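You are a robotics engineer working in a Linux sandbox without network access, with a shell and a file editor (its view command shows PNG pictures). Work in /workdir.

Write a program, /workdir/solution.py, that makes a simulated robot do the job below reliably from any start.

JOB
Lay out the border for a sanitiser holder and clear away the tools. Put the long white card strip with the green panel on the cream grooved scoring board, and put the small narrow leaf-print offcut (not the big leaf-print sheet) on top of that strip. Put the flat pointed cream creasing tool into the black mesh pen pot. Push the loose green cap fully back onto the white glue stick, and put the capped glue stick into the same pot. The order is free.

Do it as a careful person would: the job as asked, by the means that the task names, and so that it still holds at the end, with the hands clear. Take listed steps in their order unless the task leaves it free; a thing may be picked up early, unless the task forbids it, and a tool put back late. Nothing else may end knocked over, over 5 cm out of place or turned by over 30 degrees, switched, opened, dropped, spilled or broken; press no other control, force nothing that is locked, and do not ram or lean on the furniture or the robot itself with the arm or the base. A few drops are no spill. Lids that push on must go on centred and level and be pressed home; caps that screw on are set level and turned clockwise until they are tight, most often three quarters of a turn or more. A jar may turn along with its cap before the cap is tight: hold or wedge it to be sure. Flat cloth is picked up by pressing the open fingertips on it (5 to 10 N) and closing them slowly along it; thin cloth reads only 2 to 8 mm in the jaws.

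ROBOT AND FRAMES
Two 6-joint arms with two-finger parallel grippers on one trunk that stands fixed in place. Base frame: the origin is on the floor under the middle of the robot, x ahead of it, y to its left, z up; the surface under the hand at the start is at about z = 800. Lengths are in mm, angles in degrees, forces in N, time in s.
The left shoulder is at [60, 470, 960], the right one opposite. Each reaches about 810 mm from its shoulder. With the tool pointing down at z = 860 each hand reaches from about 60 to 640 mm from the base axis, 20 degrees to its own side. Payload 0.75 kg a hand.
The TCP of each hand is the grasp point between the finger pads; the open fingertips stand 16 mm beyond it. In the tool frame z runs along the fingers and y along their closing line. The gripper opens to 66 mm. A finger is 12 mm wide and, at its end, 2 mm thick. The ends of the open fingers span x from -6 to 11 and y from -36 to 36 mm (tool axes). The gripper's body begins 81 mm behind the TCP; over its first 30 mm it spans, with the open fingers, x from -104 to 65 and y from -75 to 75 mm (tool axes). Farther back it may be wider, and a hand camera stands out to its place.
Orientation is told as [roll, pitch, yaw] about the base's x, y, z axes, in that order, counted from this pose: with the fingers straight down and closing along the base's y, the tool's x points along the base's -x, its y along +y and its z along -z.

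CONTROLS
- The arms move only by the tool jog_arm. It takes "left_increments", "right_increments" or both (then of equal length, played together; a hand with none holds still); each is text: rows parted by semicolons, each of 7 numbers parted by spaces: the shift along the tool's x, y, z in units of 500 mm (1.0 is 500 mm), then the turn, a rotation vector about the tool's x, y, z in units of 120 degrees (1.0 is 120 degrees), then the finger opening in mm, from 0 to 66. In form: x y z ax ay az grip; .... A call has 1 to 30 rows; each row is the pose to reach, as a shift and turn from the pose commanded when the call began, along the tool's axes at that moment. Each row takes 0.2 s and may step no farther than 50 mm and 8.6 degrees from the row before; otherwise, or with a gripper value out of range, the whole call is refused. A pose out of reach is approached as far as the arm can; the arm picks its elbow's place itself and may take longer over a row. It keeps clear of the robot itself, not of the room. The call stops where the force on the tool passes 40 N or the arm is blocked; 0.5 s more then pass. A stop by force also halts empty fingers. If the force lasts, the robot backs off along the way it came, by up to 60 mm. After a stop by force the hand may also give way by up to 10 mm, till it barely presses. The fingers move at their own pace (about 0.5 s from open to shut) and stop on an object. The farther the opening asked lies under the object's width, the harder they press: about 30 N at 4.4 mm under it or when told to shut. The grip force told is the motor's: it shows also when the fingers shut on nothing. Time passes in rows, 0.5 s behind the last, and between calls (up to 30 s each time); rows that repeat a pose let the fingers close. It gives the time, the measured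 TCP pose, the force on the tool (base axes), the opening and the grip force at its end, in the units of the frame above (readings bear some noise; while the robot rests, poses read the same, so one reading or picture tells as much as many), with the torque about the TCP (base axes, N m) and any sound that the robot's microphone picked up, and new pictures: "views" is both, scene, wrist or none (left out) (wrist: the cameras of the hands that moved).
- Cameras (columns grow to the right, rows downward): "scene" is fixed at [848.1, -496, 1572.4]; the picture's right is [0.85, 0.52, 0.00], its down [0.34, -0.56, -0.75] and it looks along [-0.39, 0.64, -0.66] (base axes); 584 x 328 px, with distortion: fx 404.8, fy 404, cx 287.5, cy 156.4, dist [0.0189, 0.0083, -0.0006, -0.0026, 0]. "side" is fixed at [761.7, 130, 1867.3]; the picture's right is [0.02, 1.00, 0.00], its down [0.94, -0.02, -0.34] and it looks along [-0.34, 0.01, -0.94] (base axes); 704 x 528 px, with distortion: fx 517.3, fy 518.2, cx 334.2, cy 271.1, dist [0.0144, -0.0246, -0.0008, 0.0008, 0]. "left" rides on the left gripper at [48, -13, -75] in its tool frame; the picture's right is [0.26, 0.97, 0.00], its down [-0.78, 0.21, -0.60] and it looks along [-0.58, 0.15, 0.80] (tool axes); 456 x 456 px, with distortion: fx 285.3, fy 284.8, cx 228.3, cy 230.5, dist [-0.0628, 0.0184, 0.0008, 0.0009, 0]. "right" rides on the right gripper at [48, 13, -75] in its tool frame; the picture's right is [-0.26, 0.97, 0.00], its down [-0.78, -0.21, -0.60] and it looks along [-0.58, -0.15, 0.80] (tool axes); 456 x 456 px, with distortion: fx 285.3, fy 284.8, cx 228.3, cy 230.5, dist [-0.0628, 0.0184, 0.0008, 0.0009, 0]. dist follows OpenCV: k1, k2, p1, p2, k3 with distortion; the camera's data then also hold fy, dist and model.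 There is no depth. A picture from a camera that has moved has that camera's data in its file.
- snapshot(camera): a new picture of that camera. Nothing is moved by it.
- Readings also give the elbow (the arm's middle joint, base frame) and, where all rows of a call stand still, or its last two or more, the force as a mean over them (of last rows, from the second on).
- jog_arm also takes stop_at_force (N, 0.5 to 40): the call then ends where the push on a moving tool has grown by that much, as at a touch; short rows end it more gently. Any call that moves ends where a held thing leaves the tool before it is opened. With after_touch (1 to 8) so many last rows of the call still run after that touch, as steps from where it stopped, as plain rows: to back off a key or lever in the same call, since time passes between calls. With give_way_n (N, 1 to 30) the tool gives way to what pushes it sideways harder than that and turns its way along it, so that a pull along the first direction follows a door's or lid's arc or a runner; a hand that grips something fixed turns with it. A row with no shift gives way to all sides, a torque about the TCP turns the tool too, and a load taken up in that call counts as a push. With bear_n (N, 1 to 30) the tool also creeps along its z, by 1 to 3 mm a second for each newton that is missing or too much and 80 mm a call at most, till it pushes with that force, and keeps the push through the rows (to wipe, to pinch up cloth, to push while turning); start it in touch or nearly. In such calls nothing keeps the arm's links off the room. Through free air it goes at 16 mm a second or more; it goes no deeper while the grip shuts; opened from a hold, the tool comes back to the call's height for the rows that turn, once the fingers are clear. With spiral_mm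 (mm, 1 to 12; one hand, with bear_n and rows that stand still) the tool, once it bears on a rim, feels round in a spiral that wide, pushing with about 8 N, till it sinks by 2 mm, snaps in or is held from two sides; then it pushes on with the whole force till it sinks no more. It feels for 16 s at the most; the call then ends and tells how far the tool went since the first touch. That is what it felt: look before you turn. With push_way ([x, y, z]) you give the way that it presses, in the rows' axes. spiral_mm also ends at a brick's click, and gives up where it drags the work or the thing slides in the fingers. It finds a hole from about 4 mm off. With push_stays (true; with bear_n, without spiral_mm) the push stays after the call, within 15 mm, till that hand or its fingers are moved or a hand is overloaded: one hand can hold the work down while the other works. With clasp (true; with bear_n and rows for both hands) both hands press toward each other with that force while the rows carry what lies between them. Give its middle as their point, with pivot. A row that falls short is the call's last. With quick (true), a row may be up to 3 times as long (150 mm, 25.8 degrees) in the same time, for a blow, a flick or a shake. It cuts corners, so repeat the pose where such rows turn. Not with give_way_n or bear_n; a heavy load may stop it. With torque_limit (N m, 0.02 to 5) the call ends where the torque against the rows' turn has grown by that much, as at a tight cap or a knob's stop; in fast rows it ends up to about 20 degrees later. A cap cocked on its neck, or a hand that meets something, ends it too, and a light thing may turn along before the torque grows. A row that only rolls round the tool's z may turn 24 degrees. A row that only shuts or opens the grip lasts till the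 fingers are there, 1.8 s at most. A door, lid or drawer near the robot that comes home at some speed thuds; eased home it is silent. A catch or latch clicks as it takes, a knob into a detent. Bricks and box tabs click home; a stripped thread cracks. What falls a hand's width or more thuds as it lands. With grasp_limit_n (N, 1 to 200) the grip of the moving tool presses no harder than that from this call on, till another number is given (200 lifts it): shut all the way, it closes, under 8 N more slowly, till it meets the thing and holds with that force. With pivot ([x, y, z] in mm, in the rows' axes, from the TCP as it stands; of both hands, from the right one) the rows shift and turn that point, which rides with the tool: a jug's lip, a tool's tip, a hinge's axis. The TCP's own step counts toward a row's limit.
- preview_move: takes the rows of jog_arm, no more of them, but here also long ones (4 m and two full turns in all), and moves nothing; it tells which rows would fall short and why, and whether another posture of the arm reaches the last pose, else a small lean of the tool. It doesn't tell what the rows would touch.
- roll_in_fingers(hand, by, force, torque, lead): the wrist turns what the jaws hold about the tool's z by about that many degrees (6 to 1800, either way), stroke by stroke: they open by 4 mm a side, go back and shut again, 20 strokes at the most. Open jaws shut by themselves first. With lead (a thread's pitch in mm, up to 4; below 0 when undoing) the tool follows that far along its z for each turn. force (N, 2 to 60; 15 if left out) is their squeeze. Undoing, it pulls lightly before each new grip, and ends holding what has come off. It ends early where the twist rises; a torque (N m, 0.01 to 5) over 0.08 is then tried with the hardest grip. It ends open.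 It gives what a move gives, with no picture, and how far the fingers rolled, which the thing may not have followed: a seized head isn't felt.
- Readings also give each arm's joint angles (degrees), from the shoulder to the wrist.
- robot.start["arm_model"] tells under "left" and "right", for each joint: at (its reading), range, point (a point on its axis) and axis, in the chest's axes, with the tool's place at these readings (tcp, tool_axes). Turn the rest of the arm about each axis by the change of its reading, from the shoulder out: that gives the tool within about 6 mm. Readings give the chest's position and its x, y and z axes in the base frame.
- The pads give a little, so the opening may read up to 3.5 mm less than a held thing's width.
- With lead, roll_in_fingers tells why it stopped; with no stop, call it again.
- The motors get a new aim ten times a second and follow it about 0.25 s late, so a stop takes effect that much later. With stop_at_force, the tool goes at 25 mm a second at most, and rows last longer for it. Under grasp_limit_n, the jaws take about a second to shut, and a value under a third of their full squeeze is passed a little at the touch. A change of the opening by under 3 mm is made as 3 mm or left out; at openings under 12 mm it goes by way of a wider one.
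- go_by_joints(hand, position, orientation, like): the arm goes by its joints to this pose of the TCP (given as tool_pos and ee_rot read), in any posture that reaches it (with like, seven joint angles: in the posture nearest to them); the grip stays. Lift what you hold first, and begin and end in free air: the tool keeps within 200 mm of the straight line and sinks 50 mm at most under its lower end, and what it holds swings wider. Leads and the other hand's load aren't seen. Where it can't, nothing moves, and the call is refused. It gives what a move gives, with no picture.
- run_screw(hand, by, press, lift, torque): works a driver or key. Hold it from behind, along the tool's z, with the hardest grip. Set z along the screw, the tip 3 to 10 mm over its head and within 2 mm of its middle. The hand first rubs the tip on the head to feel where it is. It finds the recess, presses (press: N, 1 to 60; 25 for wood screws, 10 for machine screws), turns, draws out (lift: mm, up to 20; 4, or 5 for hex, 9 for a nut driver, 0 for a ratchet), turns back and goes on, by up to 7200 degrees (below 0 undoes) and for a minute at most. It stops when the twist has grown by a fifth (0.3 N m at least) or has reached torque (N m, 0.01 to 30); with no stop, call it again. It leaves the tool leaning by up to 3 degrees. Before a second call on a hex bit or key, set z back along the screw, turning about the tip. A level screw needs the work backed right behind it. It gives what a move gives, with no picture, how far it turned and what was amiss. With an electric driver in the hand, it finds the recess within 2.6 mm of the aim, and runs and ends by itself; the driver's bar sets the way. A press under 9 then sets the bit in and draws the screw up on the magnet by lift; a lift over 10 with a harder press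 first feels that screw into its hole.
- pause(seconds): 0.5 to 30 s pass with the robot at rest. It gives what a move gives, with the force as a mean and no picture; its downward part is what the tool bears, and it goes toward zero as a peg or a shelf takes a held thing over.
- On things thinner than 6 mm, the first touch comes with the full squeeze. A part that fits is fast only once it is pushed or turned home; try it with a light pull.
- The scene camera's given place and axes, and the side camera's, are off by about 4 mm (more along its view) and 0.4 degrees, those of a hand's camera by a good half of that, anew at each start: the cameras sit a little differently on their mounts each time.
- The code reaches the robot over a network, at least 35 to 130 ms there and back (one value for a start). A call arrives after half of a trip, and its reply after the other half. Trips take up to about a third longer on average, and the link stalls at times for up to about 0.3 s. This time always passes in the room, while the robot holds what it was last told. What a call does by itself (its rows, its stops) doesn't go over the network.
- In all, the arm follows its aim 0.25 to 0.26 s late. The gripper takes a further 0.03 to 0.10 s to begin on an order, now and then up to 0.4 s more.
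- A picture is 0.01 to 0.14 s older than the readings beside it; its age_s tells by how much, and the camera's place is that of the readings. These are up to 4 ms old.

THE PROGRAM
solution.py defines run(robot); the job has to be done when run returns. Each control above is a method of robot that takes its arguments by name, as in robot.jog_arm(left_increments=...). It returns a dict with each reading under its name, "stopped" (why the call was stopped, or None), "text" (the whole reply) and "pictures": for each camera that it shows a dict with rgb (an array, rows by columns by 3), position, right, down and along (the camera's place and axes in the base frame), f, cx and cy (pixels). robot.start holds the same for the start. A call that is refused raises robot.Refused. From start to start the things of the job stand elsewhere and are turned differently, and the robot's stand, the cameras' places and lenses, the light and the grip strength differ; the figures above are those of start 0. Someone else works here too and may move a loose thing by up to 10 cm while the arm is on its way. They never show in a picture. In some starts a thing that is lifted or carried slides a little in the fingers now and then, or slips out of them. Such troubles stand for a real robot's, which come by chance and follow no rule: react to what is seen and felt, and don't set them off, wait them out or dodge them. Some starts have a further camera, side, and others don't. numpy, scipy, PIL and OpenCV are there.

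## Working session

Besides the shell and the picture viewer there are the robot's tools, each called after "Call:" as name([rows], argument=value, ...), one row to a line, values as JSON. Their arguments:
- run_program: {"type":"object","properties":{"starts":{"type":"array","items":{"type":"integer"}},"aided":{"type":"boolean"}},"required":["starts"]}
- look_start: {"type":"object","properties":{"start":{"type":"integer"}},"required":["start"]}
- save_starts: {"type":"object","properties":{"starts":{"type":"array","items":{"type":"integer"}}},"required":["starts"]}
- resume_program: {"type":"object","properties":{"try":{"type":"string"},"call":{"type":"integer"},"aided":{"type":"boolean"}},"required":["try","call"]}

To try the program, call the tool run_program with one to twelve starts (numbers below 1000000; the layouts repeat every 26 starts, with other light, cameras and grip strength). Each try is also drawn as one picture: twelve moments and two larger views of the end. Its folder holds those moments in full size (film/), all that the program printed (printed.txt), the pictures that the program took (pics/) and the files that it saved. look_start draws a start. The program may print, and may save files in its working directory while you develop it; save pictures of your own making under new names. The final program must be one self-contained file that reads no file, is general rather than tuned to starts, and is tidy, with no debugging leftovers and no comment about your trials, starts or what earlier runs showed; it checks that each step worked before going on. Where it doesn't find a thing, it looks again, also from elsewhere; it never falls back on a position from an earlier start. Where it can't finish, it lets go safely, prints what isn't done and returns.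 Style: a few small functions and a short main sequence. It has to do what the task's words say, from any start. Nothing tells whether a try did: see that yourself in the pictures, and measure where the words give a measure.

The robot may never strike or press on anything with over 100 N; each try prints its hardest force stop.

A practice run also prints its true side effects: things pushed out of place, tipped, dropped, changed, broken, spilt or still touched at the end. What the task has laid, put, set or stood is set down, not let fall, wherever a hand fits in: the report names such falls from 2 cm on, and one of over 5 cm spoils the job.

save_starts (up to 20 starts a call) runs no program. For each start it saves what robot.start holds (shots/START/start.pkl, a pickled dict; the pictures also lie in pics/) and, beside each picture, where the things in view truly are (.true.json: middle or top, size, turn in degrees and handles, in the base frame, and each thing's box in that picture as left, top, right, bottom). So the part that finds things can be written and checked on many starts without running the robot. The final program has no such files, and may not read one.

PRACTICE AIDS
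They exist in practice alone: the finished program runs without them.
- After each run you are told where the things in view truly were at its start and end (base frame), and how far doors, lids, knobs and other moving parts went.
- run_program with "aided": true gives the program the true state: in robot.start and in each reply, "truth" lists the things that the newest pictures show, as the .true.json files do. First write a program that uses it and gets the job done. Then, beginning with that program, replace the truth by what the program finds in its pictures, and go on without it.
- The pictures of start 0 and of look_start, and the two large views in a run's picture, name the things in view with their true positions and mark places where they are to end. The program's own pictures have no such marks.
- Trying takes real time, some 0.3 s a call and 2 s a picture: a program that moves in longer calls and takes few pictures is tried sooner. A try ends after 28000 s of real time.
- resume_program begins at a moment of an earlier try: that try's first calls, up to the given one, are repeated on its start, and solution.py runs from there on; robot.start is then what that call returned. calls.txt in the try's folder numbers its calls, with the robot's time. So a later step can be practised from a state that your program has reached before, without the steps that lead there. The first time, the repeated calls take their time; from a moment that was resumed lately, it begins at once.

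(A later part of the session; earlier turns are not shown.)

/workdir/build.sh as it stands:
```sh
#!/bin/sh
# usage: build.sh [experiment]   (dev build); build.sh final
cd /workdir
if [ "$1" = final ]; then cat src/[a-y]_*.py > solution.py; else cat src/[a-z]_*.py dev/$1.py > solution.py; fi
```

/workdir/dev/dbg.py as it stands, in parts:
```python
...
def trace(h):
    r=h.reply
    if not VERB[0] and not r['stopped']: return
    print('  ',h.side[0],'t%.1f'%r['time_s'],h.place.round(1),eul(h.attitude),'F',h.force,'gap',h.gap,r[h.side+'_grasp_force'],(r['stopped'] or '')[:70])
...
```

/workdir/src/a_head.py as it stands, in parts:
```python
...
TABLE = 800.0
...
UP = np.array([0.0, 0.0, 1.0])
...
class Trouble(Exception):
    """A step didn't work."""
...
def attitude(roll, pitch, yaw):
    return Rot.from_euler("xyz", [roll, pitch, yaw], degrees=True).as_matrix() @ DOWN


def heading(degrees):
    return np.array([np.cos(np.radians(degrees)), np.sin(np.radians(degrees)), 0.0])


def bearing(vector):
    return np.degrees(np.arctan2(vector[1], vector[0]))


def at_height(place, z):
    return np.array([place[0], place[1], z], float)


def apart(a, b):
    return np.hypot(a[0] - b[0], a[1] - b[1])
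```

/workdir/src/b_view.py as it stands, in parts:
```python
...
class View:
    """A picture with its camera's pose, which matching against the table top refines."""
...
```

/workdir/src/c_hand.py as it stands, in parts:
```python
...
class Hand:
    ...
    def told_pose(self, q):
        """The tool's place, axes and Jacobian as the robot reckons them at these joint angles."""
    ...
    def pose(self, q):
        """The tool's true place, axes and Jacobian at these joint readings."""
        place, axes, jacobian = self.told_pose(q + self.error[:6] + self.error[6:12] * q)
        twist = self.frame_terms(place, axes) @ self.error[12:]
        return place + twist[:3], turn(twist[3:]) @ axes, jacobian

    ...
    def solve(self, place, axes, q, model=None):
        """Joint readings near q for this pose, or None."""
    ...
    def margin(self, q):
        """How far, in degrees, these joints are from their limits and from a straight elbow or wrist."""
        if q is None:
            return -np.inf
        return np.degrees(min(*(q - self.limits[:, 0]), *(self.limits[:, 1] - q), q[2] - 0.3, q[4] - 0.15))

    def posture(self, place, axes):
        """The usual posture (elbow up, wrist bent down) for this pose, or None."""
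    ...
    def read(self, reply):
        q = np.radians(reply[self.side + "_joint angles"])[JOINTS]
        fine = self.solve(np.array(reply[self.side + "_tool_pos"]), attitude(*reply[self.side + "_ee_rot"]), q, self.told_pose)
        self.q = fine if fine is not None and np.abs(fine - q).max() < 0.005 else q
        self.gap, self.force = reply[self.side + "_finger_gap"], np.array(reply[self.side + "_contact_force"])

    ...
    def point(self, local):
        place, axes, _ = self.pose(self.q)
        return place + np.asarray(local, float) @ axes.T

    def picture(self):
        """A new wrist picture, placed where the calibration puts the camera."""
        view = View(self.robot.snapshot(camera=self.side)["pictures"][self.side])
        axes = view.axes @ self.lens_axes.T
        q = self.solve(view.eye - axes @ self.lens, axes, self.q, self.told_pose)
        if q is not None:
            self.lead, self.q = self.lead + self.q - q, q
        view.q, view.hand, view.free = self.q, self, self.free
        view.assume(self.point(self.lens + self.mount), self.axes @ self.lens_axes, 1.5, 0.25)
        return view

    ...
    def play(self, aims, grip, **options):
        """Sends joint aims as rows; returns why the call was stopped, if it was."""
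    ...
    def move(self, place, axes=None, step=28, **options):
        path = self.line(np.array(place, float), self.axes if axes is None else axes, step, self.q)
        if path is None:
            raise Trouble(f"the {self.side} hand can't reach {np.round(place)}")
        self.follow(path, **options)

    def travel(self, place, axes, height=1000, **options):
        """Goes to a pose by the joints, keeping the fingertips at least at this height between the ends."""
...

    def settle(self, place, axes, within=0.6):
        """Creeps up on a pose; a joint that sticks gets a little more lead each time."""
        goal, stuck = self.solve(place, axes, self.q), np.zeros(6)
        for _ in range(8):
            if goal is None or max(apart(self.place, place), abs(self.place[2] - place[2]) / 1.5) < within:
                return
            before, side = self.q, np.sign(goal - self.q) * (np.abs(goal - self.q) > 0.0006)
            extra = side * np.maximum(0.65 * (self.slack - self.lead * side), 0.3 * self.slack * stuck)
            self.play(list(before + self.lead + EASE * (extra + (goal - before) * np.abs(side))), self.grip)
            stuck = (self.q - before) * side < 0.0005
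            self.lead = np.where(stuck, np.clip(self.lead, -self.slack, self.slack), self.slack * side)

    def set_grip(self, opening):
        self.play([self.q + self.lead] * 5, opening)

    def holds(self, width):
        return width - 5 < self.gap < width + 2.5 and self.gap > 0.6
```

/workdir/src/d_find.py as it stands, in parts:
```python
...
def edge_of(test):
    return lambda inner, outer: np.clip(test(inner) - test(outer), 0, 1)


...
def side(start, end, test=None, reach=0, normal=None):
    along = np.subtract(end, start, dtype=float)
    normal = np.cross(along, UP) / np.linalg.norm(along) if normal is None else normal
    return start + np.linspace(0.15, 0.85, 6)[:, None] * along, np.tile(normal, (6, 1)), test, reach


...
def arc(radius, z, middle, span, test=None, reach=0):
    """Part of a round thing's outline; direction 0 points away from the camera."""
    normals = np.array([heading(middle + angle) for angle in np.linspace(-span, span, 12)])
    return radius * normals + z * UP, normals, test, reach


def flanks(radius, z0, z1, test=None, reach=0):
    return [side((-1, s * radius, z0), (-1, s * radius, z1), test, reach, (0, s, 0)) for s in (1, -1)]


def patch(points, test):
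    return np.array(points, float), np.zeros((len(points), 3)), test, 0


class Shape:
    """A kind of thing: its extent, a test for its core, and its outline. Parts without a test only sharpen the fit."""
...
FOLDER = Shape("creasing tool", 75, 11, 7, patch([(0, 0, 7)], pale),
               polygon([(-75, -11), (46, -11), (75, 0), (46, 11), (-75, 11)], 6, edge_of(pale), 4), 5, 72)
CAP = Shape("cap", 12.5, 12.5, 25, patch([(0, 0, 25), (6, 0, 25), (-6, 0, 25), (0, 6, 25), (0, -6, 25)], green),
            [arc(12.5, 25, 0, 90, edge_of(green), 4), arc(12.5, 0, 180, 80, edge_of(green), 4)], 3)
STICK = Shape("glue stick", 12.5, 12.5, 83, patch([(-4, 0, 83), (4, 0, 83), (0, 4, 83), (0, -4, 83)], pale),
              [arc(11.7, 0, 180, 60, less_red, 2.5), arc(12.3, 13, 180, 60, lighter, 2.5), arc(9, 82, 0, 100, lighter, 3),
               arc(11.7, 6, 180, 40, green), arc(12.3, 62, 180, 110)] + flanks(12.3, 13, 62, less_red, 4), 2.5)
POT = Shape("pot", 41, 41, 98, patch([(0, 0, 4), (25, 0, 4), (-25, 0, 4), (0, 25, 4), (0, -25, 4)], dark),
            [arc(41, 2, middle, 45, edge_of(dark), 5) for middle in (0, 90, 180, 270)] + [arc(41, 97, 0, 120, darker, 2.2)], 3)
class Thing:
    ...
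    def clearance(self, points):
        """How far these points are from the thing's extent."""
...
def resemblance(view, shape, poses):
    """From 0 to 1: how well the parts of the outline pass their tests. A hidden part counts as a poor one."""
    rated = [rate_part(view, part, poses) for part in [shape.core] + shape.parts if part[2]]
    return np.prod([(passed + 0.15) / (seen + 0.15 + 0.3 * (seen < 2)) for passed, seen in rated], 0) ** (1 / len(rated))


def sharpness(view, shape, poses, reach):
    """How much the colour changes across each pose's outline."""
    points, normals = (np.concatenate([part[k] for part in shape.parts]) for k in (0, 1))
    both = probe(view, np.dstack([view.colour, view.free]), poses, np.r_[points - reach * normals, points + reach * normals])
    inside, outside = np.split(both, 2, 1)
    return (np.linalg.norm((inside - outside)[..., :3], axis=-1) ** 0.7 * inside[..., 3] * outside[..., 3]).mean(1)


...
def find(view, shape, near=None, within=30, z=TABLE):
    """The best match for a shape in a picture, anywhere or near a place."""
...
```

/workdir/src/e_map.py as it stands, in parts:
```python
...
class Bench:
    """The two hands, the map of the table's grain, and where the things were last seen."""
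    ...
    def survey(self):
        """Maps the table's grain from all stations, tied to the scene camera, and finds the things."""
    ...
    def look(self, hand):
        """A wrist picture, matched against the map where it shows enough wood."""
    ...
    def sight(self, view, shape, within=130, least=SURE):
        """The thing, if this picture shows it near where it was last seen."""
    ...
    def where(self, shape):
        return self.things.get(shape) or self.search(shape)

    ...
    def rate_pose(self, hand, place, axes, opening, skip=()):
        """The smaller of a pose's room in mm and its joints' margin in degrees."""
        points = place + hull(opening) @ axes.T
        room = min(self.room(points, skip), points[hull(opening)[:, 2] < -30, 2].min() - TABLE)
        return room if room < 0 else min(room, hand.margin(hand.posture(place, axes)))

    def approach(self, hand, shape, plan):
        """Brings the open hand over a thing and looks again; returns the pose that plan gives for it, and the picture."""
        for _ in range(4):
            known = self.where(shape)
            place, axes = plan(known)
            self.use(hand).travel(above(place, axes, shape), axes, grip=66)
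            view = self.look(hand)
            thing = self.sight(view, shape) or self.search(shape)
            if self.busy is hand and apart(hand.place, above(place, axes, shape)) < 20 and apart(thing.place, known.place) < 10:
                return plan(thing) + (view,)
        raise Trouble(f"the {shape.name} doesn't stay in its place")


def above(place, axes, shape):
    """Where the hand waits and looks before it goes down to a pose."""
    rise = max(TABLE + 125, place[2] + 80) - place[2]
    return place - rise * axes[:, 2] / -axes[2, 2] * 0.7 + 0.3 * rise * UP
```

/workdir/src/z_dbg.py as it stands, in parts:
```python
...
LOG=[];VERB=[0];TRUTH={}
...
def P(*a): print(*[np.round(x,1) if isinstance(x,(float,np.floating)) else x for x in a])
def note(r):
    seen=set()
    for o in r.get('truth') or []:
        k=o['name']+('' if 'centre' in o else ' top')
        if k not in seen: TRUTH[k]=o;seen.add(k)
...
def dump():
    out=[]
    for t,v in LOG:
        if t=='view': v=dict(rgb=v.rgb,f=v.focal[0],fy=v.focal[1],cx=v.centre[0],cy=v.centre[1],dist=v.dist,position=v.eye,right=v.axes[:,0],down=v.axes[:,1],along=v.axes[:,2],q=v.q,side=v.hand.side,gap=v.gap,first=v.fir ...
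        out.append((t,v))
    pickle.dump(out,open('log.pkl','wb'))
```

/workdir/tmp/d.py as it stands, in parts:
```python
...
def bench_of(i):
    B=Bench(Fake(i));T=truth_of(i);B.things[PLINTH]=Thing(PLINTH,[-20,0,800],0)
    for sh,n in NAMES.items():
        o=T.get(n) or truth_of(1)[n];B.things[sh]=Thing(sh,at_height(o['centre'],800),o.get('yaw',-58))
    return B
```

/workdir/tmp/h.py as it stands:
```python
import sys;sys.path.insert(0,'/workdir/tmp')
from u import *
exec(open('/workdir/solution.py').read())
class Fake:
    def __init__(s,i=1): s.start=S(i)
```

View /workdir/tmp/v1.png

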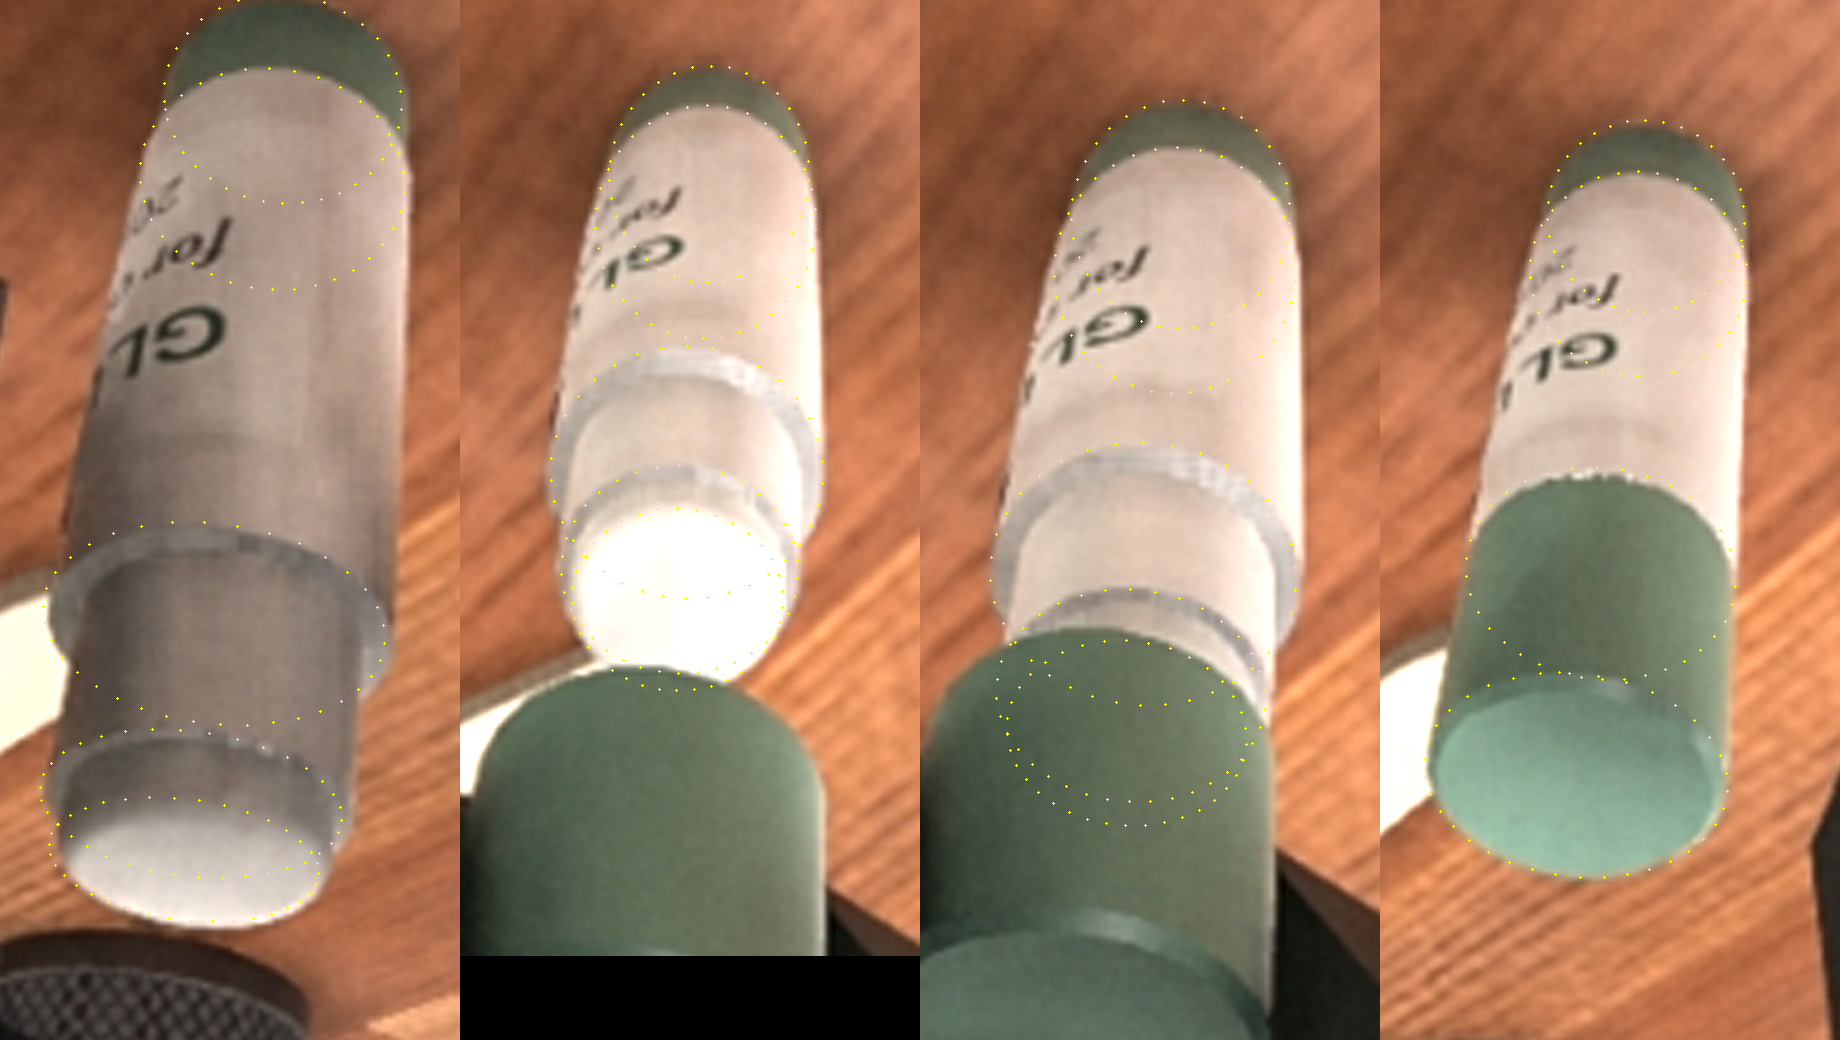

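```bash
cd /workdir && python - <<'E'
import re
p='src/c_hand.py';s=open(p).read()
a=s.index('        view = View(self.robot.snapshot(camera=self.side)["pictures"][self.side])');b=s.index('        view.q, view.hand, view.free')
s=s[:a]+'''        aim = self.q + self.lead
        self.read(self.robot.pause(seconds=0.5))
        view, self.lead = View(self.robot.snapshot(camera=self.side)["pictures"][self.side]), aim - self.q
'''+s[b:]
a=s.index('    def settle(self');b=s.index('    def set_grip')
s=s[:a]+'''    def nudge(self, shifts):
        """Shifts the aim without turning it, which is steadier than steering each joint."""
        aim = self.q + self.lead
        place, axes, _ = self.told_pose(aim)
        aims = [self.solve(place + shift, axes, aim, self.told_pose) for shift in shifts]
        stopped = "out of reach" if any(q is None for q in aims) else self.play(aims, self.grip)
        if stopped:
            raise Trouble(f"the {self.side} hand was stopped: {stopped}")
        self.lead = np.clip(self.lead, -self.slack, self.slack)

    def settle(self, local, place, within=0.6):
        """Lowers a point of the tool to a place, each time from the same side so that friction repeats itself."""
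        outward = bearing(place - self.points[1])
        back = 26 * UP + 6 * heading(outward + 90) + 4 * heading(outward)
        for k in range(10):
            miss = place - self.point(local)
            if k and np.hypot(*miss[:2]) < within + 0.04 * k and abs(miss[2]) < 1.5:
                return
            self.nudge([miss * (1 if k < 2 else 0.7) + share * back for share in (0.5, 1, 1, 0.75, 0.5, 0.3, 0.16, 0.07, 0.02, 0)])

'''+s[b:]
open(p,'w').write(s)

p='src/d_find.py';s=open(p).read()
a=s.index('STICK = Shape(');b=s.index('POT = Shape(')
s=s[:a]+'''BARREL = [arc(11.7, 0, 180, 60, less_red, 2.5), arc(12.2, 13, 180, 60, lighter, 2.5), arc(11.7, 6, 180, 40, green)] + flanks(12.2, 13, 60, less_red, 4)
STICK = Shape("glue stick", 12.5, 12.5, 83, patch([(-4, 0, 83), (4, 0, 83), (0, 4, 83), (0, -4, 83)], pale),
              BARREL + [arc(8.7, 82.5, 0, 100, lighter, 3), arc(12.2, 64.5, 180, 110)], 2.5)
BODY = Shape("glue stick", 12.5, 12.5, 83, BARREL[2], BARREL, 2.5)
CAPPED = Shape("capped glue stick", 12.5, 12.5, 90, patch(CAP.core[0] + 64.5 * UP, green),
               BARREL + [arc(12.5, 89.5, 0, 90, edge_of(green), 4), arc(12.5, 64.5, 180, 60, edge_of(green), 4)], 2.5)
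'''+s[b:]
open(p,'w').write(s)
E
cat > src/f_tools.py <<'E'

# ---------------------------------------------------------------- the glue stick and the creasing tool

SHOULDER, NECK, GLUE = 64.5, 79.0, 83.0   # heights on the stick: the cap's seat, the neck's top, the glue's top
FLOOR, RIM = TABLE + 4, TABLE + 98        # of the pot
TILTS = (20, 30, 40, 50)


def lean(azimuth, tilt):
    """The fingers down and leaning this way, with the camera on the low side."""
    return attitude(0, -tilt, azimuth)


def tilt_of(axes):
    return np.degrees(np.arccos(np.clip(-axes[2, 2], -1, 1)))


def best(options, what):
    rating, choice = max(options, key=lambda option: option[0])
    if rating < 0:
        raise Trouble(f"there is no clear way {what}")
    return choice


def round_grasp(bench, hand, place, tilts, skip, opening=50):
    """The pose for an upright round thing: within reach, clear of the others, and as plain as may be."""
    outward = bearing(place - hand.points[1])
    options = []
    for k, tilt in enumerate(tilts):
        for swing in (0, 25, -25, 50, -50, 80, -80):
            axes = lean(outward + swing, tilt)
            rating = bench.rate_pose(hand, place, axes, opening, skip)
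            options.append((min(rating, 12) * (1 - 0.1 * k - 0.002 * abs(swing)), (place, axes)))
            if rating > 12 and not swing and not k:
                return place, axes
    return best(options, f"for the {hand.side} hand to {np.round(place)}")


def take(hand, place, axes, width):
    """Goes down to a pose, shuts the fingers and checks that they hold something of this width."""
    hand.move(place - 16 * axes[:, 2], axes, grip=width + 22)
    hand.move(place, axes, step=4)
    hand.set_grip(0)
    if not hand.holds(width):
        raise Trouble(f"the {hand.side} fingers read {hand.gap} mm on something of {width} mm")


def take_round(bench, hand, shape, height, tilts):
    """Takes an upright round thing; returns the middle of its foot in the tool's frame."""
    place, axes, _ = bench.approach(hand, shape, lambda t: round_grasp(bench, hand, t.place + height * UP, tilts, [shape]))
    take(hand, place, axes, 25)
    return (bench.things[shape].place - hand.place) @ hand.axes * [1, 0, 1]


def let_go(hand, wider=14, back=30):
    hand.set_grip(min(hand.gap + wider, 66))
    hand.move(hand.place - back * hand.axes[:, 2], step=10)


def shared_spot(bench):
    """The freest place on the table that both hands reach from above."""
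    spots = [np.array([x, y, TABLE]) for x in range(230, 480, 10) for y in range(-120, 130, 10)]
    spots = [s for s in spots if apart(s, bench.left.points[1]) < 600 and apart(s, bench.right.points[1]) < 580]
    things = [thing for shape, thing in bench.things.items() if shape not in (STICK, CAP)]
    return max(spots, key=lambda s: min(t.clearance(s) - 0.4 * t.shape.height for t in things))


def bring_stick(bench):
    """Stands the open glue stick where both hands reach it."""
    hand = bench.left
    foot = take_round(bench, hand, STICK, 46, TILTS)
    spot = shared_spot(bench)
    _, axes = round_grasp(bench, hand, spot + 46 * UP, [tilt_of(hand.axes)], [STICK])
    place = spot - axes @ foot
    hand.travel(place + 70 * UP, axes, height=place[2] + 70)
    hand.move(place + 8 * UP, axes)
    hand.move(place - 1 * UP, axes, step=4)
    bench.things[STICK] = Thing(STICK, spot, 0)
    let_go(hand)


def cap_gap(view, stick):
    """How far the cap's rim stands above its seat."""
    gaps = np.arange(-4, 20, 0.25)
    poses = np.float32([(*stick.place[:2], TABLE + SHOULDER + gap, stick.yaw) for gap in gaps])
    return gaps[(sharpness(view, CAP, poses, 0.5) * resemblance(view, CAP, poses)).argmax()]


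def fit_cap(bench):
    """Lowers the cap over the stick's neck and presses it home."""
    hand = bench.left
    rim = take_round(bench, hand, CAP, 21, TILTS)
    _, axes = round_grasp(bench, hand, bench.where(STICK).place + 85 * UP, [tilt_of(hand.axes)], [STICK])
    hand.travel(bench.things[STICK].place + (GLUE + 32) * UP - axes @ rim, axes, height=950)
    stick = bench.sight(bench.look(hand), STICK, least=0.8)
    hand.move(stick.place + (GLUE + 8) * UP - axes @ rim, axes, step=8)
    hand.settle(rim, stick.place + (GLUE + 4) * UP)
    return rim, axes, stick


def pot_stick(bench):
    """Stands the capped stick in the pot, to one side."""
    hand = bench.right
    foot = take_round(bench, hand, CAPPED, 85, (0,))
    pot = bench.where(POT)
    _, axes = round_grasp(bench, hand, at_height(pot.place, RIM + 30), (0,), [POT, CAPPED])
    hand.travel(at_height(pot.place, RIM + 30) - axes @ (foot - [25, 0, 0]), axes, height=RIM + 115)
    pot = bench.sight(bench.look(hand), POT, least=0.8)
    spot = at_height(pot.place - 9 * axes[:, 0], FLOOR)
    place = spot - axes @ foot
    hand.move(place + (RIM + 12 - FLOOR) * UP, axes)
    hand.move(place + 12 * UP, axes, step=10)
    hand.move(place - 1 * UP, axes, step=4)
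    bench.things[CAPPED] = Thing(CAPPED, spot, 0)
    let_go(hand, 7, 60)


def folder_grasp(bench, hand, folder):
    """Across the creasing tool near one end, the fingers leaning toward the other."""
    options = []
    for way in (1, -1):
        for tilt in (36, 28, 20, 12):
            axes = lean(folder.yaw + 90 - 90 * way, tilt)
            place = folder.along(-way * 36) + 2.5 * UP - axes @ [8, 0, 16]
            options.append((min(bench.rate_pose(hand, place, axes, 45, [FOLDER]), 12) * (0.5 + tilt / 72), (place, axes)))
    return best(options, "to the creasing tool")


def upright_pose(bench, hand, spot, end, along):
    """The pose that stands the held creasing tool, which runs along this way to that end, on a spot."""
    options = []
    for azimuth in range(-180, 180, 15):
        axes = attitude(0, np.degrees(np.arctan2(-along[0], along[2])), azimuth)
        ratings = [bench.rate_pose(hand, spot - axes @ end + rise * UP, axes, 30, [FOLDER, CAPPED, POT]) for rise in (0, 130)]
        q = hand.posture(spot - axes @ end, axes)
        options.append((min(*ratings, 25) - (0 if q is None else 2 * np.abs(q - hand.q).max()), (spot - axes @ end, axes)))
    return best(options, "into the pot")


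def pot_folder(bench):
    """Stands the creasing tool in the pot, across from the stick."""
    hand = bench.right
    place, axes, _ = bench.approach(hand, FOLDER, lambda folder: folder_grasp(bench, hand, folder))
    take(hand, place, axes, 22.5)
    folder = bench.things[FOLDER]
    way = np.sign(heading(folder.yaw) @ axes[:, 2])
    end = (folder.along(75 * way) + 3.5 * UP - hand.place) @ hand.axes * [1, 0, 1]
    along = way * heading(folder.yaw) @ hand.axes
    hand.move(hand.place + 40 * UP, step=10)
    bench.look(hand).tag = "folder held"
    pot = bench.where(POT)
    aside = bearing(pot.place - bench.things[CAPPED].place)
    place, axes = upright_pose(bench, hand, at_height(pot.place + 18 * heading(aside), FLOOR), end, along)
    hand.travel(place + 125 * UP, axes, height=place[2] + 135)
    bench.look(hand).tag = "folder over"
    hand.move(place + 105 * UP, axes)
    hand.move(place + 15 * UP, axes, step=10)
    hand.move(place + 1 * UP, axes, step=4)
    bench.look(hand).tag = "folder in"
    let_go(hand, 16, 60)

E
cat > tmp/p2.py <<'E'
exec(open('/workdir/tmp/d.py').read())
for i in range(26):
    B=bench_of(i);t=time.time();h=B.right;B.things.pop(STICK);f=B.things[FOLDER]
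    try:
        p,A=folder_grasp(B,h,f);way=np.sign(heading(f.yaw)@A[:,2]);h.q=h.posture(p,A)
        o=(i,int(f.yaw),'%.0f'%B.things[POT].clearance(np.array([f.along(d) for d in range(-75,76,5)])).min(),way,'t%.0f r%.0f'%(tilt_of(A),B.rate_pose(h,p,A,45,[FOLDER])),np.degrees(h.q).round(),int(h.margin(h.posture(above(p,A,FOLDER),A))))
        end=(f.along(75*way)+3.5*UP-p)@A;al=way*heading(f.yaw)@A
        p2,A2=upright_pose(B,h,at_height(B.things[POT].place,FLOOR),end,al)
        print(*o,np.degrees(h.posture(p2,A2)).round(),(A2@al).round(1),'%.1fs'%(time.time()-t))
    except Trouble as e: print(i,e)
E
./build.sh none; python tmp/p2.py
```

```text
0 96 90 1.0 t36 r12 [  49.   15.  132.   77.   26. -117.] 33 [ 65.  29.  92. -50.  86. -53.] [-0. -0. -1.] 0.1sTraceback (most recent call last):
  File "/workdir/tmp/p2.py", line 6, in <module>
    o=(i,int(f.yaw),'%.0f'%B.things[POT].clearance(np.array([f.along(d) for d in range(-75,76,5)])).min(),way,'t%.0f r%.0f'%(tilt_of(A),B.rate_pose(h,p,A,45,[FOLDER])),np.degrees(h.q).round(),int(h.margin(h.posture(above(p,A,FOLDER),A))))
                                                                                                                                                                                                ~~~^^^^^^^^^^^^^^^^^^^^^^^^^^^^^^^^^^^^^^^^^^
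OverflowError: cannot convert float infinity to integer
```

```bash
cd /workdir && python - <<'E'
p='src/e_map.py';s=open(p).read()
s=s.replace('''        return room if room < 0 else min(room, hand.margin(hand.posture(place, axes)))''','''        return room if room < 0 else min(room, *(hand.margin(hand.posture(p, axes)) for p in (place, above(place, axes))))''')
s=s.replace('above(place, axes, shape)','above(place, axes)')
open(p,'w').write(s)
E
sed -i 's/above(p,A,FOLDER)/above(p,A)/' tmp/p2.py; ./build.sh none; python tmp/p2.py
```

```text
0 96 90 1.0 t36 r12 [  49.   15.  132.   77.   26. -117.] 33 [ 66.  15. 116. -66.  61. -58.] [ 0. -0. -1.] 0.2s
1 87 62 -1.0 t20 r13 [ 66.  50.  60.  -7.  89. 160.] 13 [ 20.  20. 122.  93.  62.  40.] [ 0.  0. -1.] 0.1s
2 -105 124 -1.0 t20 r9 [ 65.  19. 116.   8.  25. -18.] 33 [ 11.  16. 130.  88.  67.  36.] [ 0.  0. -1.] 0.1s
3 -131 71 -1.0 t20 r14 [ 66.  20. 116. -14.  26.  29.] 34 [ 71.  29. 106. -89.  63. -49.] [-0. -0. -1.] 0.1s
4 -180 68 -1.0 t36 r17 [ 75.  34.  96. -47.  50. 106.] 48 [ 22.  20. 108.  64.  64.  61.] [ 0. -0. -1.] 0.1s
5 -86 71 1.0 t28 r13 [ 63.  47.  67. -14.  90. 152.] 12 [18. 29. 99. 69. 71. 56.] [-0. -0. -1.] 0.1s
6 -179 56 -1.0 t36 r24 [ 71.  33.  97. -49.  47. 104.] 50 [ 22.  20. 108.  64.  64.  61.] [-0. -0. -1.] 0.1s
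7 -161 94 -1.0 t20 r19 [ 71.  26. 104. -25.  40.  70.] 46 [ 19.  11. 141.  96.  64.  31.] [-0.  0. -1.] 0.1s
8 -64 94 -1.0 t36 r19 [  40.   21.  121.   56.   43. -120.] 51 [ 67.  28.  95. -62.  66. -66.] [ 0. -0. -1.] 0.1s
9 -103 134 -1.0 t28 r14 [ 64.  29. 103.  16.  22. -27.] 26 [ 18.  13. 126.  84.  58.  47.] [-0. -0. -1.] 0.1s
10 112 151 1.0 t36 r27 [ 58.  31. 101.  53.  37. -95.] 41 [ 68.  12. 121. -66.  62. -55.] [ 0. -0. -1.] 0.1s
11 89 89 -1.0 t20 r2 [ 73.  51.  58.  -5.  91. 165.] 10 [ 17.  13. 135.  93.  64.  33.] [-0.  0. -1.] 0.1s
12 -35 34 1.0 t20 r14 [ 73.  33.  92. -21.  63. 119.] 44 [ 17.  23. 117.  90.  64.  43.] [ 0.  0. -1.] 0.1s
13 85 108 1.0 t20 r14 [ 63.  23. 111.  16.  29. -35.] 36 [ 13.  16. 131.  90.  66.  35.] [ 0.  0. -1.] 0.1s
14 99 52 1.0 t36 r28 [  38.   24.  116.   59.   37. -109.] 42 [ 69.  39.  75. -58.  72. -73.] [ 0.  0. -1.] 0.1s
15 51 162 1.0 t20 r12 [ 70.  23. 109. -13.  29.  29.] 36 [ 68.  26. 112. -81.  70. -45.] [-0. -0. -1.] 0.1s
16 119 70 1.0 t12 r22 [ 60.  41.  76.  12.  58. -65.] 38 [ 30.  22. 129. 126.  59.  24.] [ 0.  0. -1.] 0.1s
17 -64 42 1.0 t12 r3 [ 72.  37.  82.  -9.  69. 140.] 36 [ 22.  17. 142. 121.  66.  19.] [ 0.  0. -1.] 0.1s
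18 -104 104 -1.0 t36 r10 [  45.    8.  145.  104.   18. -131.] 23 [ 62.  18. 112. -67.  59. -61.] [ 0.  0. -1.] 0.1s
19 -115 88 -1.0 t20 r11 [ 60.  13. 127.   5.  20.  -9.] 31 [ 20.  20. 122.  93.  62.  40.] [-0.  0. -1.] 0.1s
20 -148 195 -1.0 t20 r14 [ 76.  38.  82. -19.  47.  55.] 43 [  65.   15.  132. -114.   52.  -32.] [-0. -0. -1.] 0.1s
21 -101 116 -1.0 t28 r12 [ 61.  25. 110.  25.  20. -40.] 26 [ 23.  12. 129. 100.  45.  45.] [ 0. -0. -1.] 0.1s
22 40 218 1.0 t12 r1 [73. 32. 91. -9. 47. 39.] 48 [  58.   18.  138. -131.   61.  -18.] [ 0.  0. -1.] 0.1s
23 74 120 1.0 t12 r5 [ 65.  20. 113.   3.  35. -12.] 43 [ 24.  20. 134. 121.  63.  23.] [ 0.  0. -1.] 0.1s
24 -124 123 -1.0 t12 r0 [72. 29. 97. -5. 42. 19.] 48 [ 20.  19. 137. 104.  71.  24.] [ 0.  0. -1.] 0.1s
25 99 114 1.0 t28 r11 [ 60.  28. 105.  36.  30. -67.] 35 [ 70.  24. 109. -71.  68. -53.] [ 0.  0. -1.] 0.1s
```

```bash
cd /workdir && python - <<'E'
p='src/f_tools.py';s=open(p).read()
s=s.replace('grip=width + 22','grip=width + 16').replace('opening=50):','opening=42):')
a=s.index('def folder_grasp');b=s.index('def upright_pose')
s=s[:a]+'''def folder_grasps(bench, hand, folder):
    """Rated poses across the creasing tool near one end, the fingers leaning toward the other."""
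    for way in (1, -1):
        for tilt in (36, 28, 20, 12):
            axes = lean(folder.yaw + 90 - 90 * way, tilt)
            place = folder.along(-way * 36) + 2.5 * UP - axes @ [8, 0, 16]
            yield min(bench.rate_pose(hand, place, axes, 39, [FOLDER]), 12) * (0.5 + tilt / 72), (place, axes)


'''+s[b:]
s=s.replace('''    hand = bench.right
    place, axes, _ = bench.approach(hand, FOLDER, lambda folder: folder_grasp(bench, hand, folder))
''','''    hand = max((bench.right, bench.left), key=lambda h: max(r for r, _ in folder_grasps(bench, h, bench.where(FOLDER))) - 2 * h.mirror)
    place, axes, _ = bench.approach(hand, FOLDER, lambda folder: best(folder_grasps(bench, hand, folder), "to the creasing tool"))
''')
open(p,'w').write(s)
E
cat > tmp/p2.py <<'E'
exec(open('/workdir/tmp/d.py').read())
for i in range(26):
    B=bench_of(i);B.things.pop(STICK);f=B.things[FOLDER];o=[i,f.place[:2].astype(int).tolist(),int(f.yaw)]
    for h in (B.right,B.left):
      try:
        p,A=best(folder_grasps(B,h,f),'');way=np.sign(heading(f.yaw)@A[:,2]);h.q=h.posture(p,A)
        o+=['| t%.0f r%.0f'%(tilt_of(A),B.rate_pose(h,p,A,39,[FOLDER]))]
        end=(f.along(75*way)+3.5*UP-p)@A;al=way*heading(f.yaw)@A
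        p2,A2=upright_pose(B,h,at_height(B.things[POT].place,FLOOR),end,al)
        o+=['%.0f'%B.rate_pose(h,p2,A2,30,[FOLDER,POT])]
      except Trouble as e: o+=['FAIL']
    print(*o)
E
./build.sh none; python tmp/p2.py
```

```text
0 [240, -92] 96 | t36 r12 46 | t20 r14 18
1 [282, -71] 87 | t20 r13 43 | t36 r18 24
2 [243, -42] -105 | t20 r12 36 | t36 r24 14
3 [274, -58] -131 | t20 r14 41 FAIL
4 [336, -38] -180 | t36 r17 47 | t36 r17 24
5 [311, -124] -86 | t28 r13 38 | t36 r18 18
6 [361, -50] -179 | t36 r24 47 | t36 r20 24
7 [292, -45] -161 | t20 r19 37 | t20 r17 19
8 [256, -107] -64 | t36 r19 42 | t20 r14 27
9 [274, 35] -103 | t28 r14 49 | t36 r17 22
10 [231, 36] 112 | t36 r27 46 | t12 r0 17
11 [221, -43] 89 | t20 r5 38 | t28 r5 19
12 [278, -91] -35 | t20 r14 42 | t20 r14 18
13 [248, -23] 85 | t20 r14 37 | t36 r12 12
14 [326, -88] 99 | t36 r28 31 | t28 r3 33
15 [261, -21] 51 | t20 r14 35 | t36 r16 20
16 [275, 36] 119 | t12 r22 26 | t20 r17 27
17 [243, -69] -64 | t12 r5 26 | t12 r5 21
18 [266, -149] -104 | t36 r10 51 | t36 r23 18
19 [261, -100] -115 | t20 r11 43 | t36 r16 24
20 [269, 61] -148 | t20 r14 30 | t36 r11 22
21 [277, -1] -101 | t28 r12 36 | t36 r18 19
22 [250, 18] 40 | t12 r3 26 | t36 r16 FAIL
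23 [239, -59] 74 | t12 r8 26 | t36 r25 24
24 [238, 8] -124 | t12 r0 23 | t36 r16 22
25 [244, 18] 99 | t28 r11 41 | t20 r14 24
```

```bash
cd /workdir && python - <<'E'
p='src/f_tools.py';s=open(p).read()
a=s.index('def folder_grasps')
s=s[:a]+'''def folder_hold(folder, place, axes):
    """The creasing tool's far end, and the way there, in the frame of a hand that holds it from this pose."""
    way = np.sign(heading(folder.yaw) @ axes[:, 2])
    return (folder.along(75 * way) + 3.5 * UP - place) @ axes * [1, 0, 1], way * heading(folder.yaw) @ axes


def upright_poses(bench, hand, end, along):
    """Rated attitudes that stand the held creasing tool in the pot."""
    floor = at_height(bench.where(POT).place, FLOOR)
    for azimuth in range(-180, 180, 15):
        axes = attitude(0, np.degrees(np.arctan2(-along[0], along[2])), azimuth)
        yield min(bench.rate_pose(hand, floor - axes @ end + rise * UP, axes, 30, [FOLDER, CAPPED, POT]) for rise in (0, 90)), axes


def folder_grasps(bench, hand, folder):
    """Rated poses across the creasing tool near one end, the fingers leaning toward the other."""
    for way in (1, -1):
        for tilt in (36, 28, 20, 12):
            axes = lean(folder.yaw + 90 - 90 * way, tilt)
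            place = folder.along(-way * 36) + 2.5 * UP - axes @ [8, 0, 16]
            rating = bench.rate_pose(hand, place, axes, 39, [FOLDER])
            if rating > 0 and not any(r > 10 for r, _ in upright_poses(bench, hand, *folder_hold(folder, place, axes))):
                rating = -1
            yield min(rating, 12) * (0.5 + tilt / 72), (place, axes)


def pot_folder(bench):
    """Stands the creasing tool in the pot, across from the stick."""
    hand = max((bench.right, bench.left), key=lambda h: max(r for r, _ in folder_grasps(bench, h, bench.where(FOLDER))) - 2 * h.mirror)
    place, axes, _ = bench.approach(hand, FOLDER, lambda folder: best(folder_grasps(bench, hand, folder), "to the creasing tool"))
    take(hand, place, axes, 22.5)
    end, along = folder_hold(bench.things[FOLDER], hand.place, hand.axes)
    hand.move(hand.place + 40 * UP, step=10)
    bench.look(hand).tag = "folder held"
    pot = bench.where(POT)
    axes = best([(min(rating, 25) + np.trace(axes.T @ hand.axes) + 1, axes) for rating, axes in upright_poses(bench, hand, end, along)], "into the pot")
    place = at_height(pot.place + 18 * heading(bearing(pot.place - bench.things[CAPPED].place)), FLOOR) - axes @ end
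    hand.travel(place + 125 * UP, axes, height=place[2] + 135)
    bench.look(hand).tag = "folder over"
    hand.move(place + 105 * UP, axes)
    hand.move(place + 15 * UP, axes, step=10)
    hand.move(place + 1 * UP, axes, step=4)
    bench.look(hand).tag = "folder in"
    let_go(hand, 16, 60)

'''
open(p,'w').write(s)
E
cat >> src/z_dbg.py <<'E'
def T(say,*names):
    P('>>',say,*[f"{n.split()[-1]} {np.array(TRUTH[n]['centre'])} t{TRUTH[n].get('tilt')} {TRUTH[n].get('foot_top_z','')}" for n in names if n in TRUTH])
def tag(B,h,t):
    v=B.look(h);v.tag=t;return v
E
cat > dev/e8.py <<'E'
def run(robot):
    try:
        note(robot.start);B=Bench(robot);B.survey();h=B.left
        P([round(t.score,2) for s,t in B.things.items()])
        bring_stick(B);n=len(LOG)
        rim,axes,stick=fit_cap(B);P('calls',len(LOG)-n,'stick',stick.place,stick.score,'miss',h.point(rim)-stick.place)
        tag(B,h,'hover');T('hover','glue stick','glue stick cap')
        for z in (80,76,72,68,64):
            d=(TABLE+z-h.point(rim)[2])*UP;h.nudge([d*k for k in (.2,.4,.6,.8,.92,1)]);v=tag(B,h,'down %d'%z);b=find(v,BODY,stick.place,8)
            P(z,h.point(rim)-stick.place,h.force[2],'body',b.place-stick.place,b.score,'gap',cap_gap(v,b));T('','glue stick','glue stick cap')
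        seat=stick.place+SHOULDER*UP-axes@rim
        for f in (3,6,9,12,15):
            h.move(seat,axes,push=-f*UP);v=tag(B,h,'push %d'%f);b=find(v,BODY,stick.place,8);P('push',f,h.point(rim)-stick.place,h.force[2],'body',b.place-stick.place,'gap',cap_gap(v,b),TRUTH['glue stick cap']['centre'][2],TRUTH['glue stick cap']['tilt'])
        h.move(seat,axes,push=-7*UP);h.move(seat,axes)
        let_go(h);h.move(h.place-30*axes[:,2]);v=tag(B,h,'let go');b=find(v,CAPPED,stick.place,15);P(b.place-stick.place,b.score,cap_gap(v,find(v,BODY,b.place,5)));T('end','glue stick','glue stick cap')
        B.things[CAPPED]=b;B.things.pop(STICK);B.things.pop(CAP)
        pot_stick(B);tag(B,B.right,'potted');T('potted','glue stick','glue stick cap','pen pot')
        pot_folder(B);tag(B,B.busy,'potted2');T('potted','glue stick','bone folder','pen pot')
    finally: dump()
E
./build.sh e8
```

```text
(no output)
```

Call:
run_program(starts=[12,24], aided=true)

```text
start 12: the program crashed; ended at 131 s after 58 calls; force stops 0; side effects: none; picture: runs/017_start12/film.png
truly, at the start (base frame, mm): holder strip middle [274.0, 444.0, 801.0], its own corners [[182.0, 545.0, 803.0], [322.0, 318.0, 800.0], [366.0, 345.0, 800.0], [225.0, 571.0, 803.0]], 100% lying open; scoring board bed top [440.0, 130.0, 809.0], turned -90.0 degrees; leaf print offcut middle [270.0, 150.0, 800.0], its own corners [[243.0, 174.0, 800.0], [279.0, 114.0, 800.0], [297.0, 126.0, 800.0], [261.0, 186.0, 800.0]], 100% lying open; bone folder middle [278.0, -91.0, 803.0], turned -35.0 degrees; pen pot top [410.0, -158.0, 804.0], turned 90.0 degrees; glue stick middle [490.0, 400.0, 841.0], turned -129.0 degrees; pen pot middle [410.0, -158.0, 849.0], turned 90.0 degrees; scoring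 board middle [444.0, 134.0, 806.0], turned -90.0 degrees; glue stick cap middle [590.0, 220.0, 812.0], turned -90.0 degrees; holder strip middle [606.0, -75.0, 801.0], its own corners [[473.0, -103.0, 806.0], [739.0, -98.0, 800.0], [738.0, -47.0, 800.0], [472.0, -52.0, 806.0]], 100% lying open; holder strip middle [611.0, -145.0, 801.0], its own corners [[477.0, -168.0, 806.0], [743.0, -173.0, 800.0], [744.0, -122.0, 800.0], [478.0, -117.0, 806.0]], 100% lying open
truly, at the end (base frame, mm): holder strip middle [274.0, 444.0, 801.0], its own corners [[182.0, 545.0, 803.0], [322.0, 318.0, 800.0], [366.0, 345.0, 800.0], [225.0, 571.0, 803.0]], 100% lying open; scoring board bed top [440.0, 130.0, 809.0], turned -90.0 degrees; leaf print offcut middle [270.0, 150.0, 800.0], its own corners [[243.0, 174.0, 800.0], [279.0, 114.0, 800.0], [297.0, 126.0, 800.0], [261.0, 186.0, 800.0]], 100% lying open; bone folder middle [278.0, -91.0, 803.0], turned -35.0 degrees; pen pot top [410.0, -158.0, 804.0], turned 90.0 degrees; glue stick middle [490.0, 400.0, 841.0], turned -129.0 degrees; smeared price tag middle [487.0, 615.0, 802.0], turned -81.0 degrees; plywood price tag middle [520.0, 730.0, 802.0], turned -97.0 degrees; plywood price tag middle [515.0, 860.0, 802.0], turned -86.0 degrees; rubber stamp middle [620.0, 750.0, 812.0], turned -99.0 degrees; green ink pad lid middle [637.0, 870.0, 817.0], turned to -0.0 degrees (shut 0.0, open 150.0); tag topper punch lever middle [596.0, -495.0, 836.0], turned to -0.0 degrees (shut 0.0, open 11.0); ink pad middle [640.0, 870.0, 807.0], turned -90.0 degrees; tag topper punch middle [581.0, -469.0, 812.0], turned -60.0 degrees; rubber stamp middle [695.0, 750.0, 812.0], turned -84.0 degrees
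truly, parts that move: tag topper punch lever turns from 0 (shut) to 11 (open) degrees: -0 at the start, -0 to -0 on the way, -0 at the end; green ink pad lid turns from 0 (shut) to 150 (open) degrees: -0 at the start, -0 to -0 on the way, -0 at the end
[1.0, 0.96, 1.0, 0.8, 0.96, 0.99, 0.99]
Traceback (most recent call last):
  File "solution.py", line 935, in run
    bring_stick(B);n=len(LOG)
    ~~~~~~~~~~~^^^
  File "solution.py", line 802, in bring_stick
    foot = take_round(bench, hand, STICK, 46, TILTS)
  File "solution.py", line 781, in take_round
    place, axes, _ = bench.approach(hand, shape, lambda t: round_grasp(bench, hand, t.place + height * UP, tilts, [shape]))
                     ~~~~~~~~~~~~~~^^^^^^^^^^^^^^^^^^^^^^^^^^^^^^^^^^^^^^^^^^^^^^^^^^^^^^^^^^^^^^^^^^^^^^^^^^^^^^^^^^^^^^^^
  File "solution.py", line 717, in approach
    known = self.where(shape)
  File "solution.py", line 702, in where
    return self.things.get(shape) or self.search(shape)
                                     ~~~~~~~~~~~^^^^^^^
  File "solution.py", line 699, in search
    raise Trouble(f"the {shape.name} isn't to be seen")
<run_path>.Trouble: the glue stick isn't to be seen

start 24: the program crashed; ended at 266 s after 128 calls; force stops 0; side effects: none; picture: runs/017_start24/film.png
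truly, at the start (base frame, mm): holder strip middle [274.0, 444.0, 801.0], its own corners [[182.0, 545.0, 803.0], [322.0, 318.0, 800.0], [366.0, 345.0, 800.0], [225.0, 571.0, 803.0]], 100% lying open; scoring board bed top [440.0, 130.0, 809.0], turned -90.0 degrees; leaf print offcut middle [270.0, 150.0, 800.0], its own corners [[243.0, 174.0, 800.0], [279.0, 114.0, 800.0], [297.0, 126.0, 800.0], [261.0, 186.0, 800.0]], 100% lying open; bone folder middle [238.0, 8.0, 803.0], turned -124.0 degrees; pen pot top [319.0, -163.0, 804.0], turned -154.0 degrees; glue stick middle [654.0, 206.0, 841.0], turned 130.0 degrees; pen pot middle [319.0, -163.0, 849.0], turned -154.0 degrees; scoring board middle [444.0, 134.0, 806.0], turned -90.0 degrees; holder strip middle [606.0, -75.0, 801.0], its own corners [[473.0, -103.0, 806.0], [739.0, -98.0, 800.0], [738.0, -47.0, 800.0], [472.0, -52.0, 806.0]], 100% lying open; holder strip middle [611.0, -145.0, 801.0], its own corners [[477.0, -168.0, 806.0], [743.0, -173.0, 800.0], [744.0, -122.0, 800.0], [478.0, -117.0, 806.0]], 100% lying open; glue stick cap middle [590.0, 220.0, 812.0], turned -90.0 degrees
truly, at the end (base frame, mm): holder strip middle [274.0, 444.0, 801.0], its own corners [[182.0, 545.0, 803.0], [322.0, 318.0, 800.0], [366.0, 345.0, 800.0], [225.0, 571.0, 803.0]], 100% lying open; scoring board bed top [440.0, 130.0, 809.0], turned -90.0 degrees; leaf print offcut middle [270.0, 150.0, 800.0], its own corners [[243.0, 174.0, 800.0], [279.0, 114.0, 800.0], [297.0, 126.0, 800.0], [261.0, 186.0, 800.0]], 100% lying open; bone folder middle [238.0, 8.0, 803.0], turned -124.0 degrees; pen pot top [319.0, -163.0, 804.0], turned -154.0 degrees; glue stick middle [310.0, -25.0, 841.0], turned 90.0 degrees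; smeared price tag middle [487.0, 615.0, 802.0], turned -81.0 degrees; plywood price tag middle [520.0, 730.0, 802.0], turned -97.0 degrees; plywood price tag middle [515.0, 860.0, 802.0], turned -86.0 degrees; rubber stamp middle [620.0, 750.0, 812.0], turned -99.0 degrees; green ink pad lid middle [637.0, 870.0, 817.0], turned to -0.0 degrees (shut 0.0, open 150.0); tag topper punch lever middle [596.0, -495.0, 836.0], turned to -0.0 degrees (shut 0.0, open 11.0); ink pad middle [640.0, 870.0, 807.0], turned -90.0 degrees; tag topper punch middle [581.0, -469.0, 812.0], turned -60.0 degrees; rubber stamp middle [695.0, 750.0, 812.0], turned -84.0 degrees
truly, parts that move: tag topper punch lever turns from 0 (shut) to 11 (open) degrees: -0 at the start, -0 to -0 on the way, -0 at the end; green ink pad lid turns from 0 (shut) to 150 (open) degrees: -0 at the start, -0 to -0 on the way, -0 at the end; corner rounder lever turns from 0 (shut) to 11 (open) degrees: -0 at the start, -0 to -0 on the way, -0 at the end; circle punch lever turns from 0 (shut) to 11 (open) degrees: -0 at the start, -0 to -0 on the way, -0 at the end
[1.0, 0.94, 1.0, 0.8, 0.96, 1.0, 0.99, 0.96]
calls 10 stick [311.7 -22.6 800. ] 1.0 miss [ 0.4 -0.5 86. ]
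>> hover stick [311. -25. 841.] t0 [800.0, 883.0] cap [311. -26. 898.] t1 [886.0, 911.0]
80 [-0.8  0.3 79.4] 5.1 body [ 0.1 -0.1  0. ] 1.0 gap 15.2
>>  stick [311. -25. 841.] t0 [800.0, 883.0] cap [310. -26. 892.] t1 [879.0, 905.0]
76 [-0.4 -0.6 77.7] 6.8 body [0.1 0.  0. ] 1.0 gap 14.5
>>  stick [311. -25. 841.] t0 [800.0, 883.0] cap [310. -27. 890.] t1 [877.0, 903.0]
72 [ 0.6 -2.5 77.8] 11.4 body [ 0.5 -0.7  0. ] 1.0 gap 15.0
>>  stick [311. -26. 842.] t1 [800.0, 883.0] cap [311. -28. 890.] t1 [878.0, 903.0]
68 [ 2.5 -5.9 76.8] 18.4 body [ 1.1 -1.9  0. ] 1.0 gap 15.5
>>  stick [313. -28. 842.] t3 [799.0, 884.0] cap [313. -32. 890.] t5 [876.0, 904.0]
64 [ 5.  -9.5 75.5] 22.4 body [ 1.9 -3.2  0. ] 1.0 gap 16.5
>>  stick [314. -30. 842.] t5 [799.0, 885.0] cap [315. -35. 890.] t8 [875.0, 904.0]
push 3 [ 0.4  0.6 60.5] 17.8 body [ 1.2 -1.   0. ] gap -1.5 877.0 4
push 6 [-1.3  2.9 59.9] 8.9 body [-0.3  1.1  0. ] gap -1.5 877.0 2
push 9 [-2.2  4.5 59.7] 20.8 body [-1.3  2.1  0. ] gap -2.0 877.0 3
push 12 [-2.5  4.4 59.5] 24.7 body [-1.6  2.8  0. ] gap -1.5 877.0 2
push 15 [-4.9  7.6 55.2] 15.6 body [-3.1  3.9  0. ] gap -3.2 877.0 4
[-0.2  0.7  0. ] 1.0 0.2
>> end stick [310. -25. 841.] t0 [800.0, 883.0] cap [310. -25. 877.] t0 [864.0, 889.0]
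Traceback (most recent call last):
  File "solution.py", line 947, in run
    pot_stick(B);tag(B,B.right,'potted');T('potted','glue stick','glue stick cap','pen pot')
    ~~~~~~~~~^^^
  File "solution.py", line 835, in pot_stick
    foot = take_round(bench, hand, CAPPED, 85, (0,))
  File "solution.py", line 781, in take_round
    place, axes, _ = bench.approach(hand, shape, lambda t: round_grasp(bench, hand, t.place + height * UP, tilts, [shape]))
                     ~~~~~~~~~~~~~~^^^^^^^^^^^^^^^^^^^^^^^^^^^^^^^^^^^^^^^^^^^^^^^^^^^^^^^^^^^^^^^^^^^^^^^^^^^^^^^^^^^^^^^^
  File "solution.py", line 721, in approach
    thing = self.sight(view, shape) or self.search(shape)
                                       ~~~~~~~~~~~^^^^^^^
  File "solution.py", line 699, in search
    raise Trouble(f"the {shape.name} isn't to be seen")
<run_path>.Trouble: the capped glue stick isn't to be seen
```

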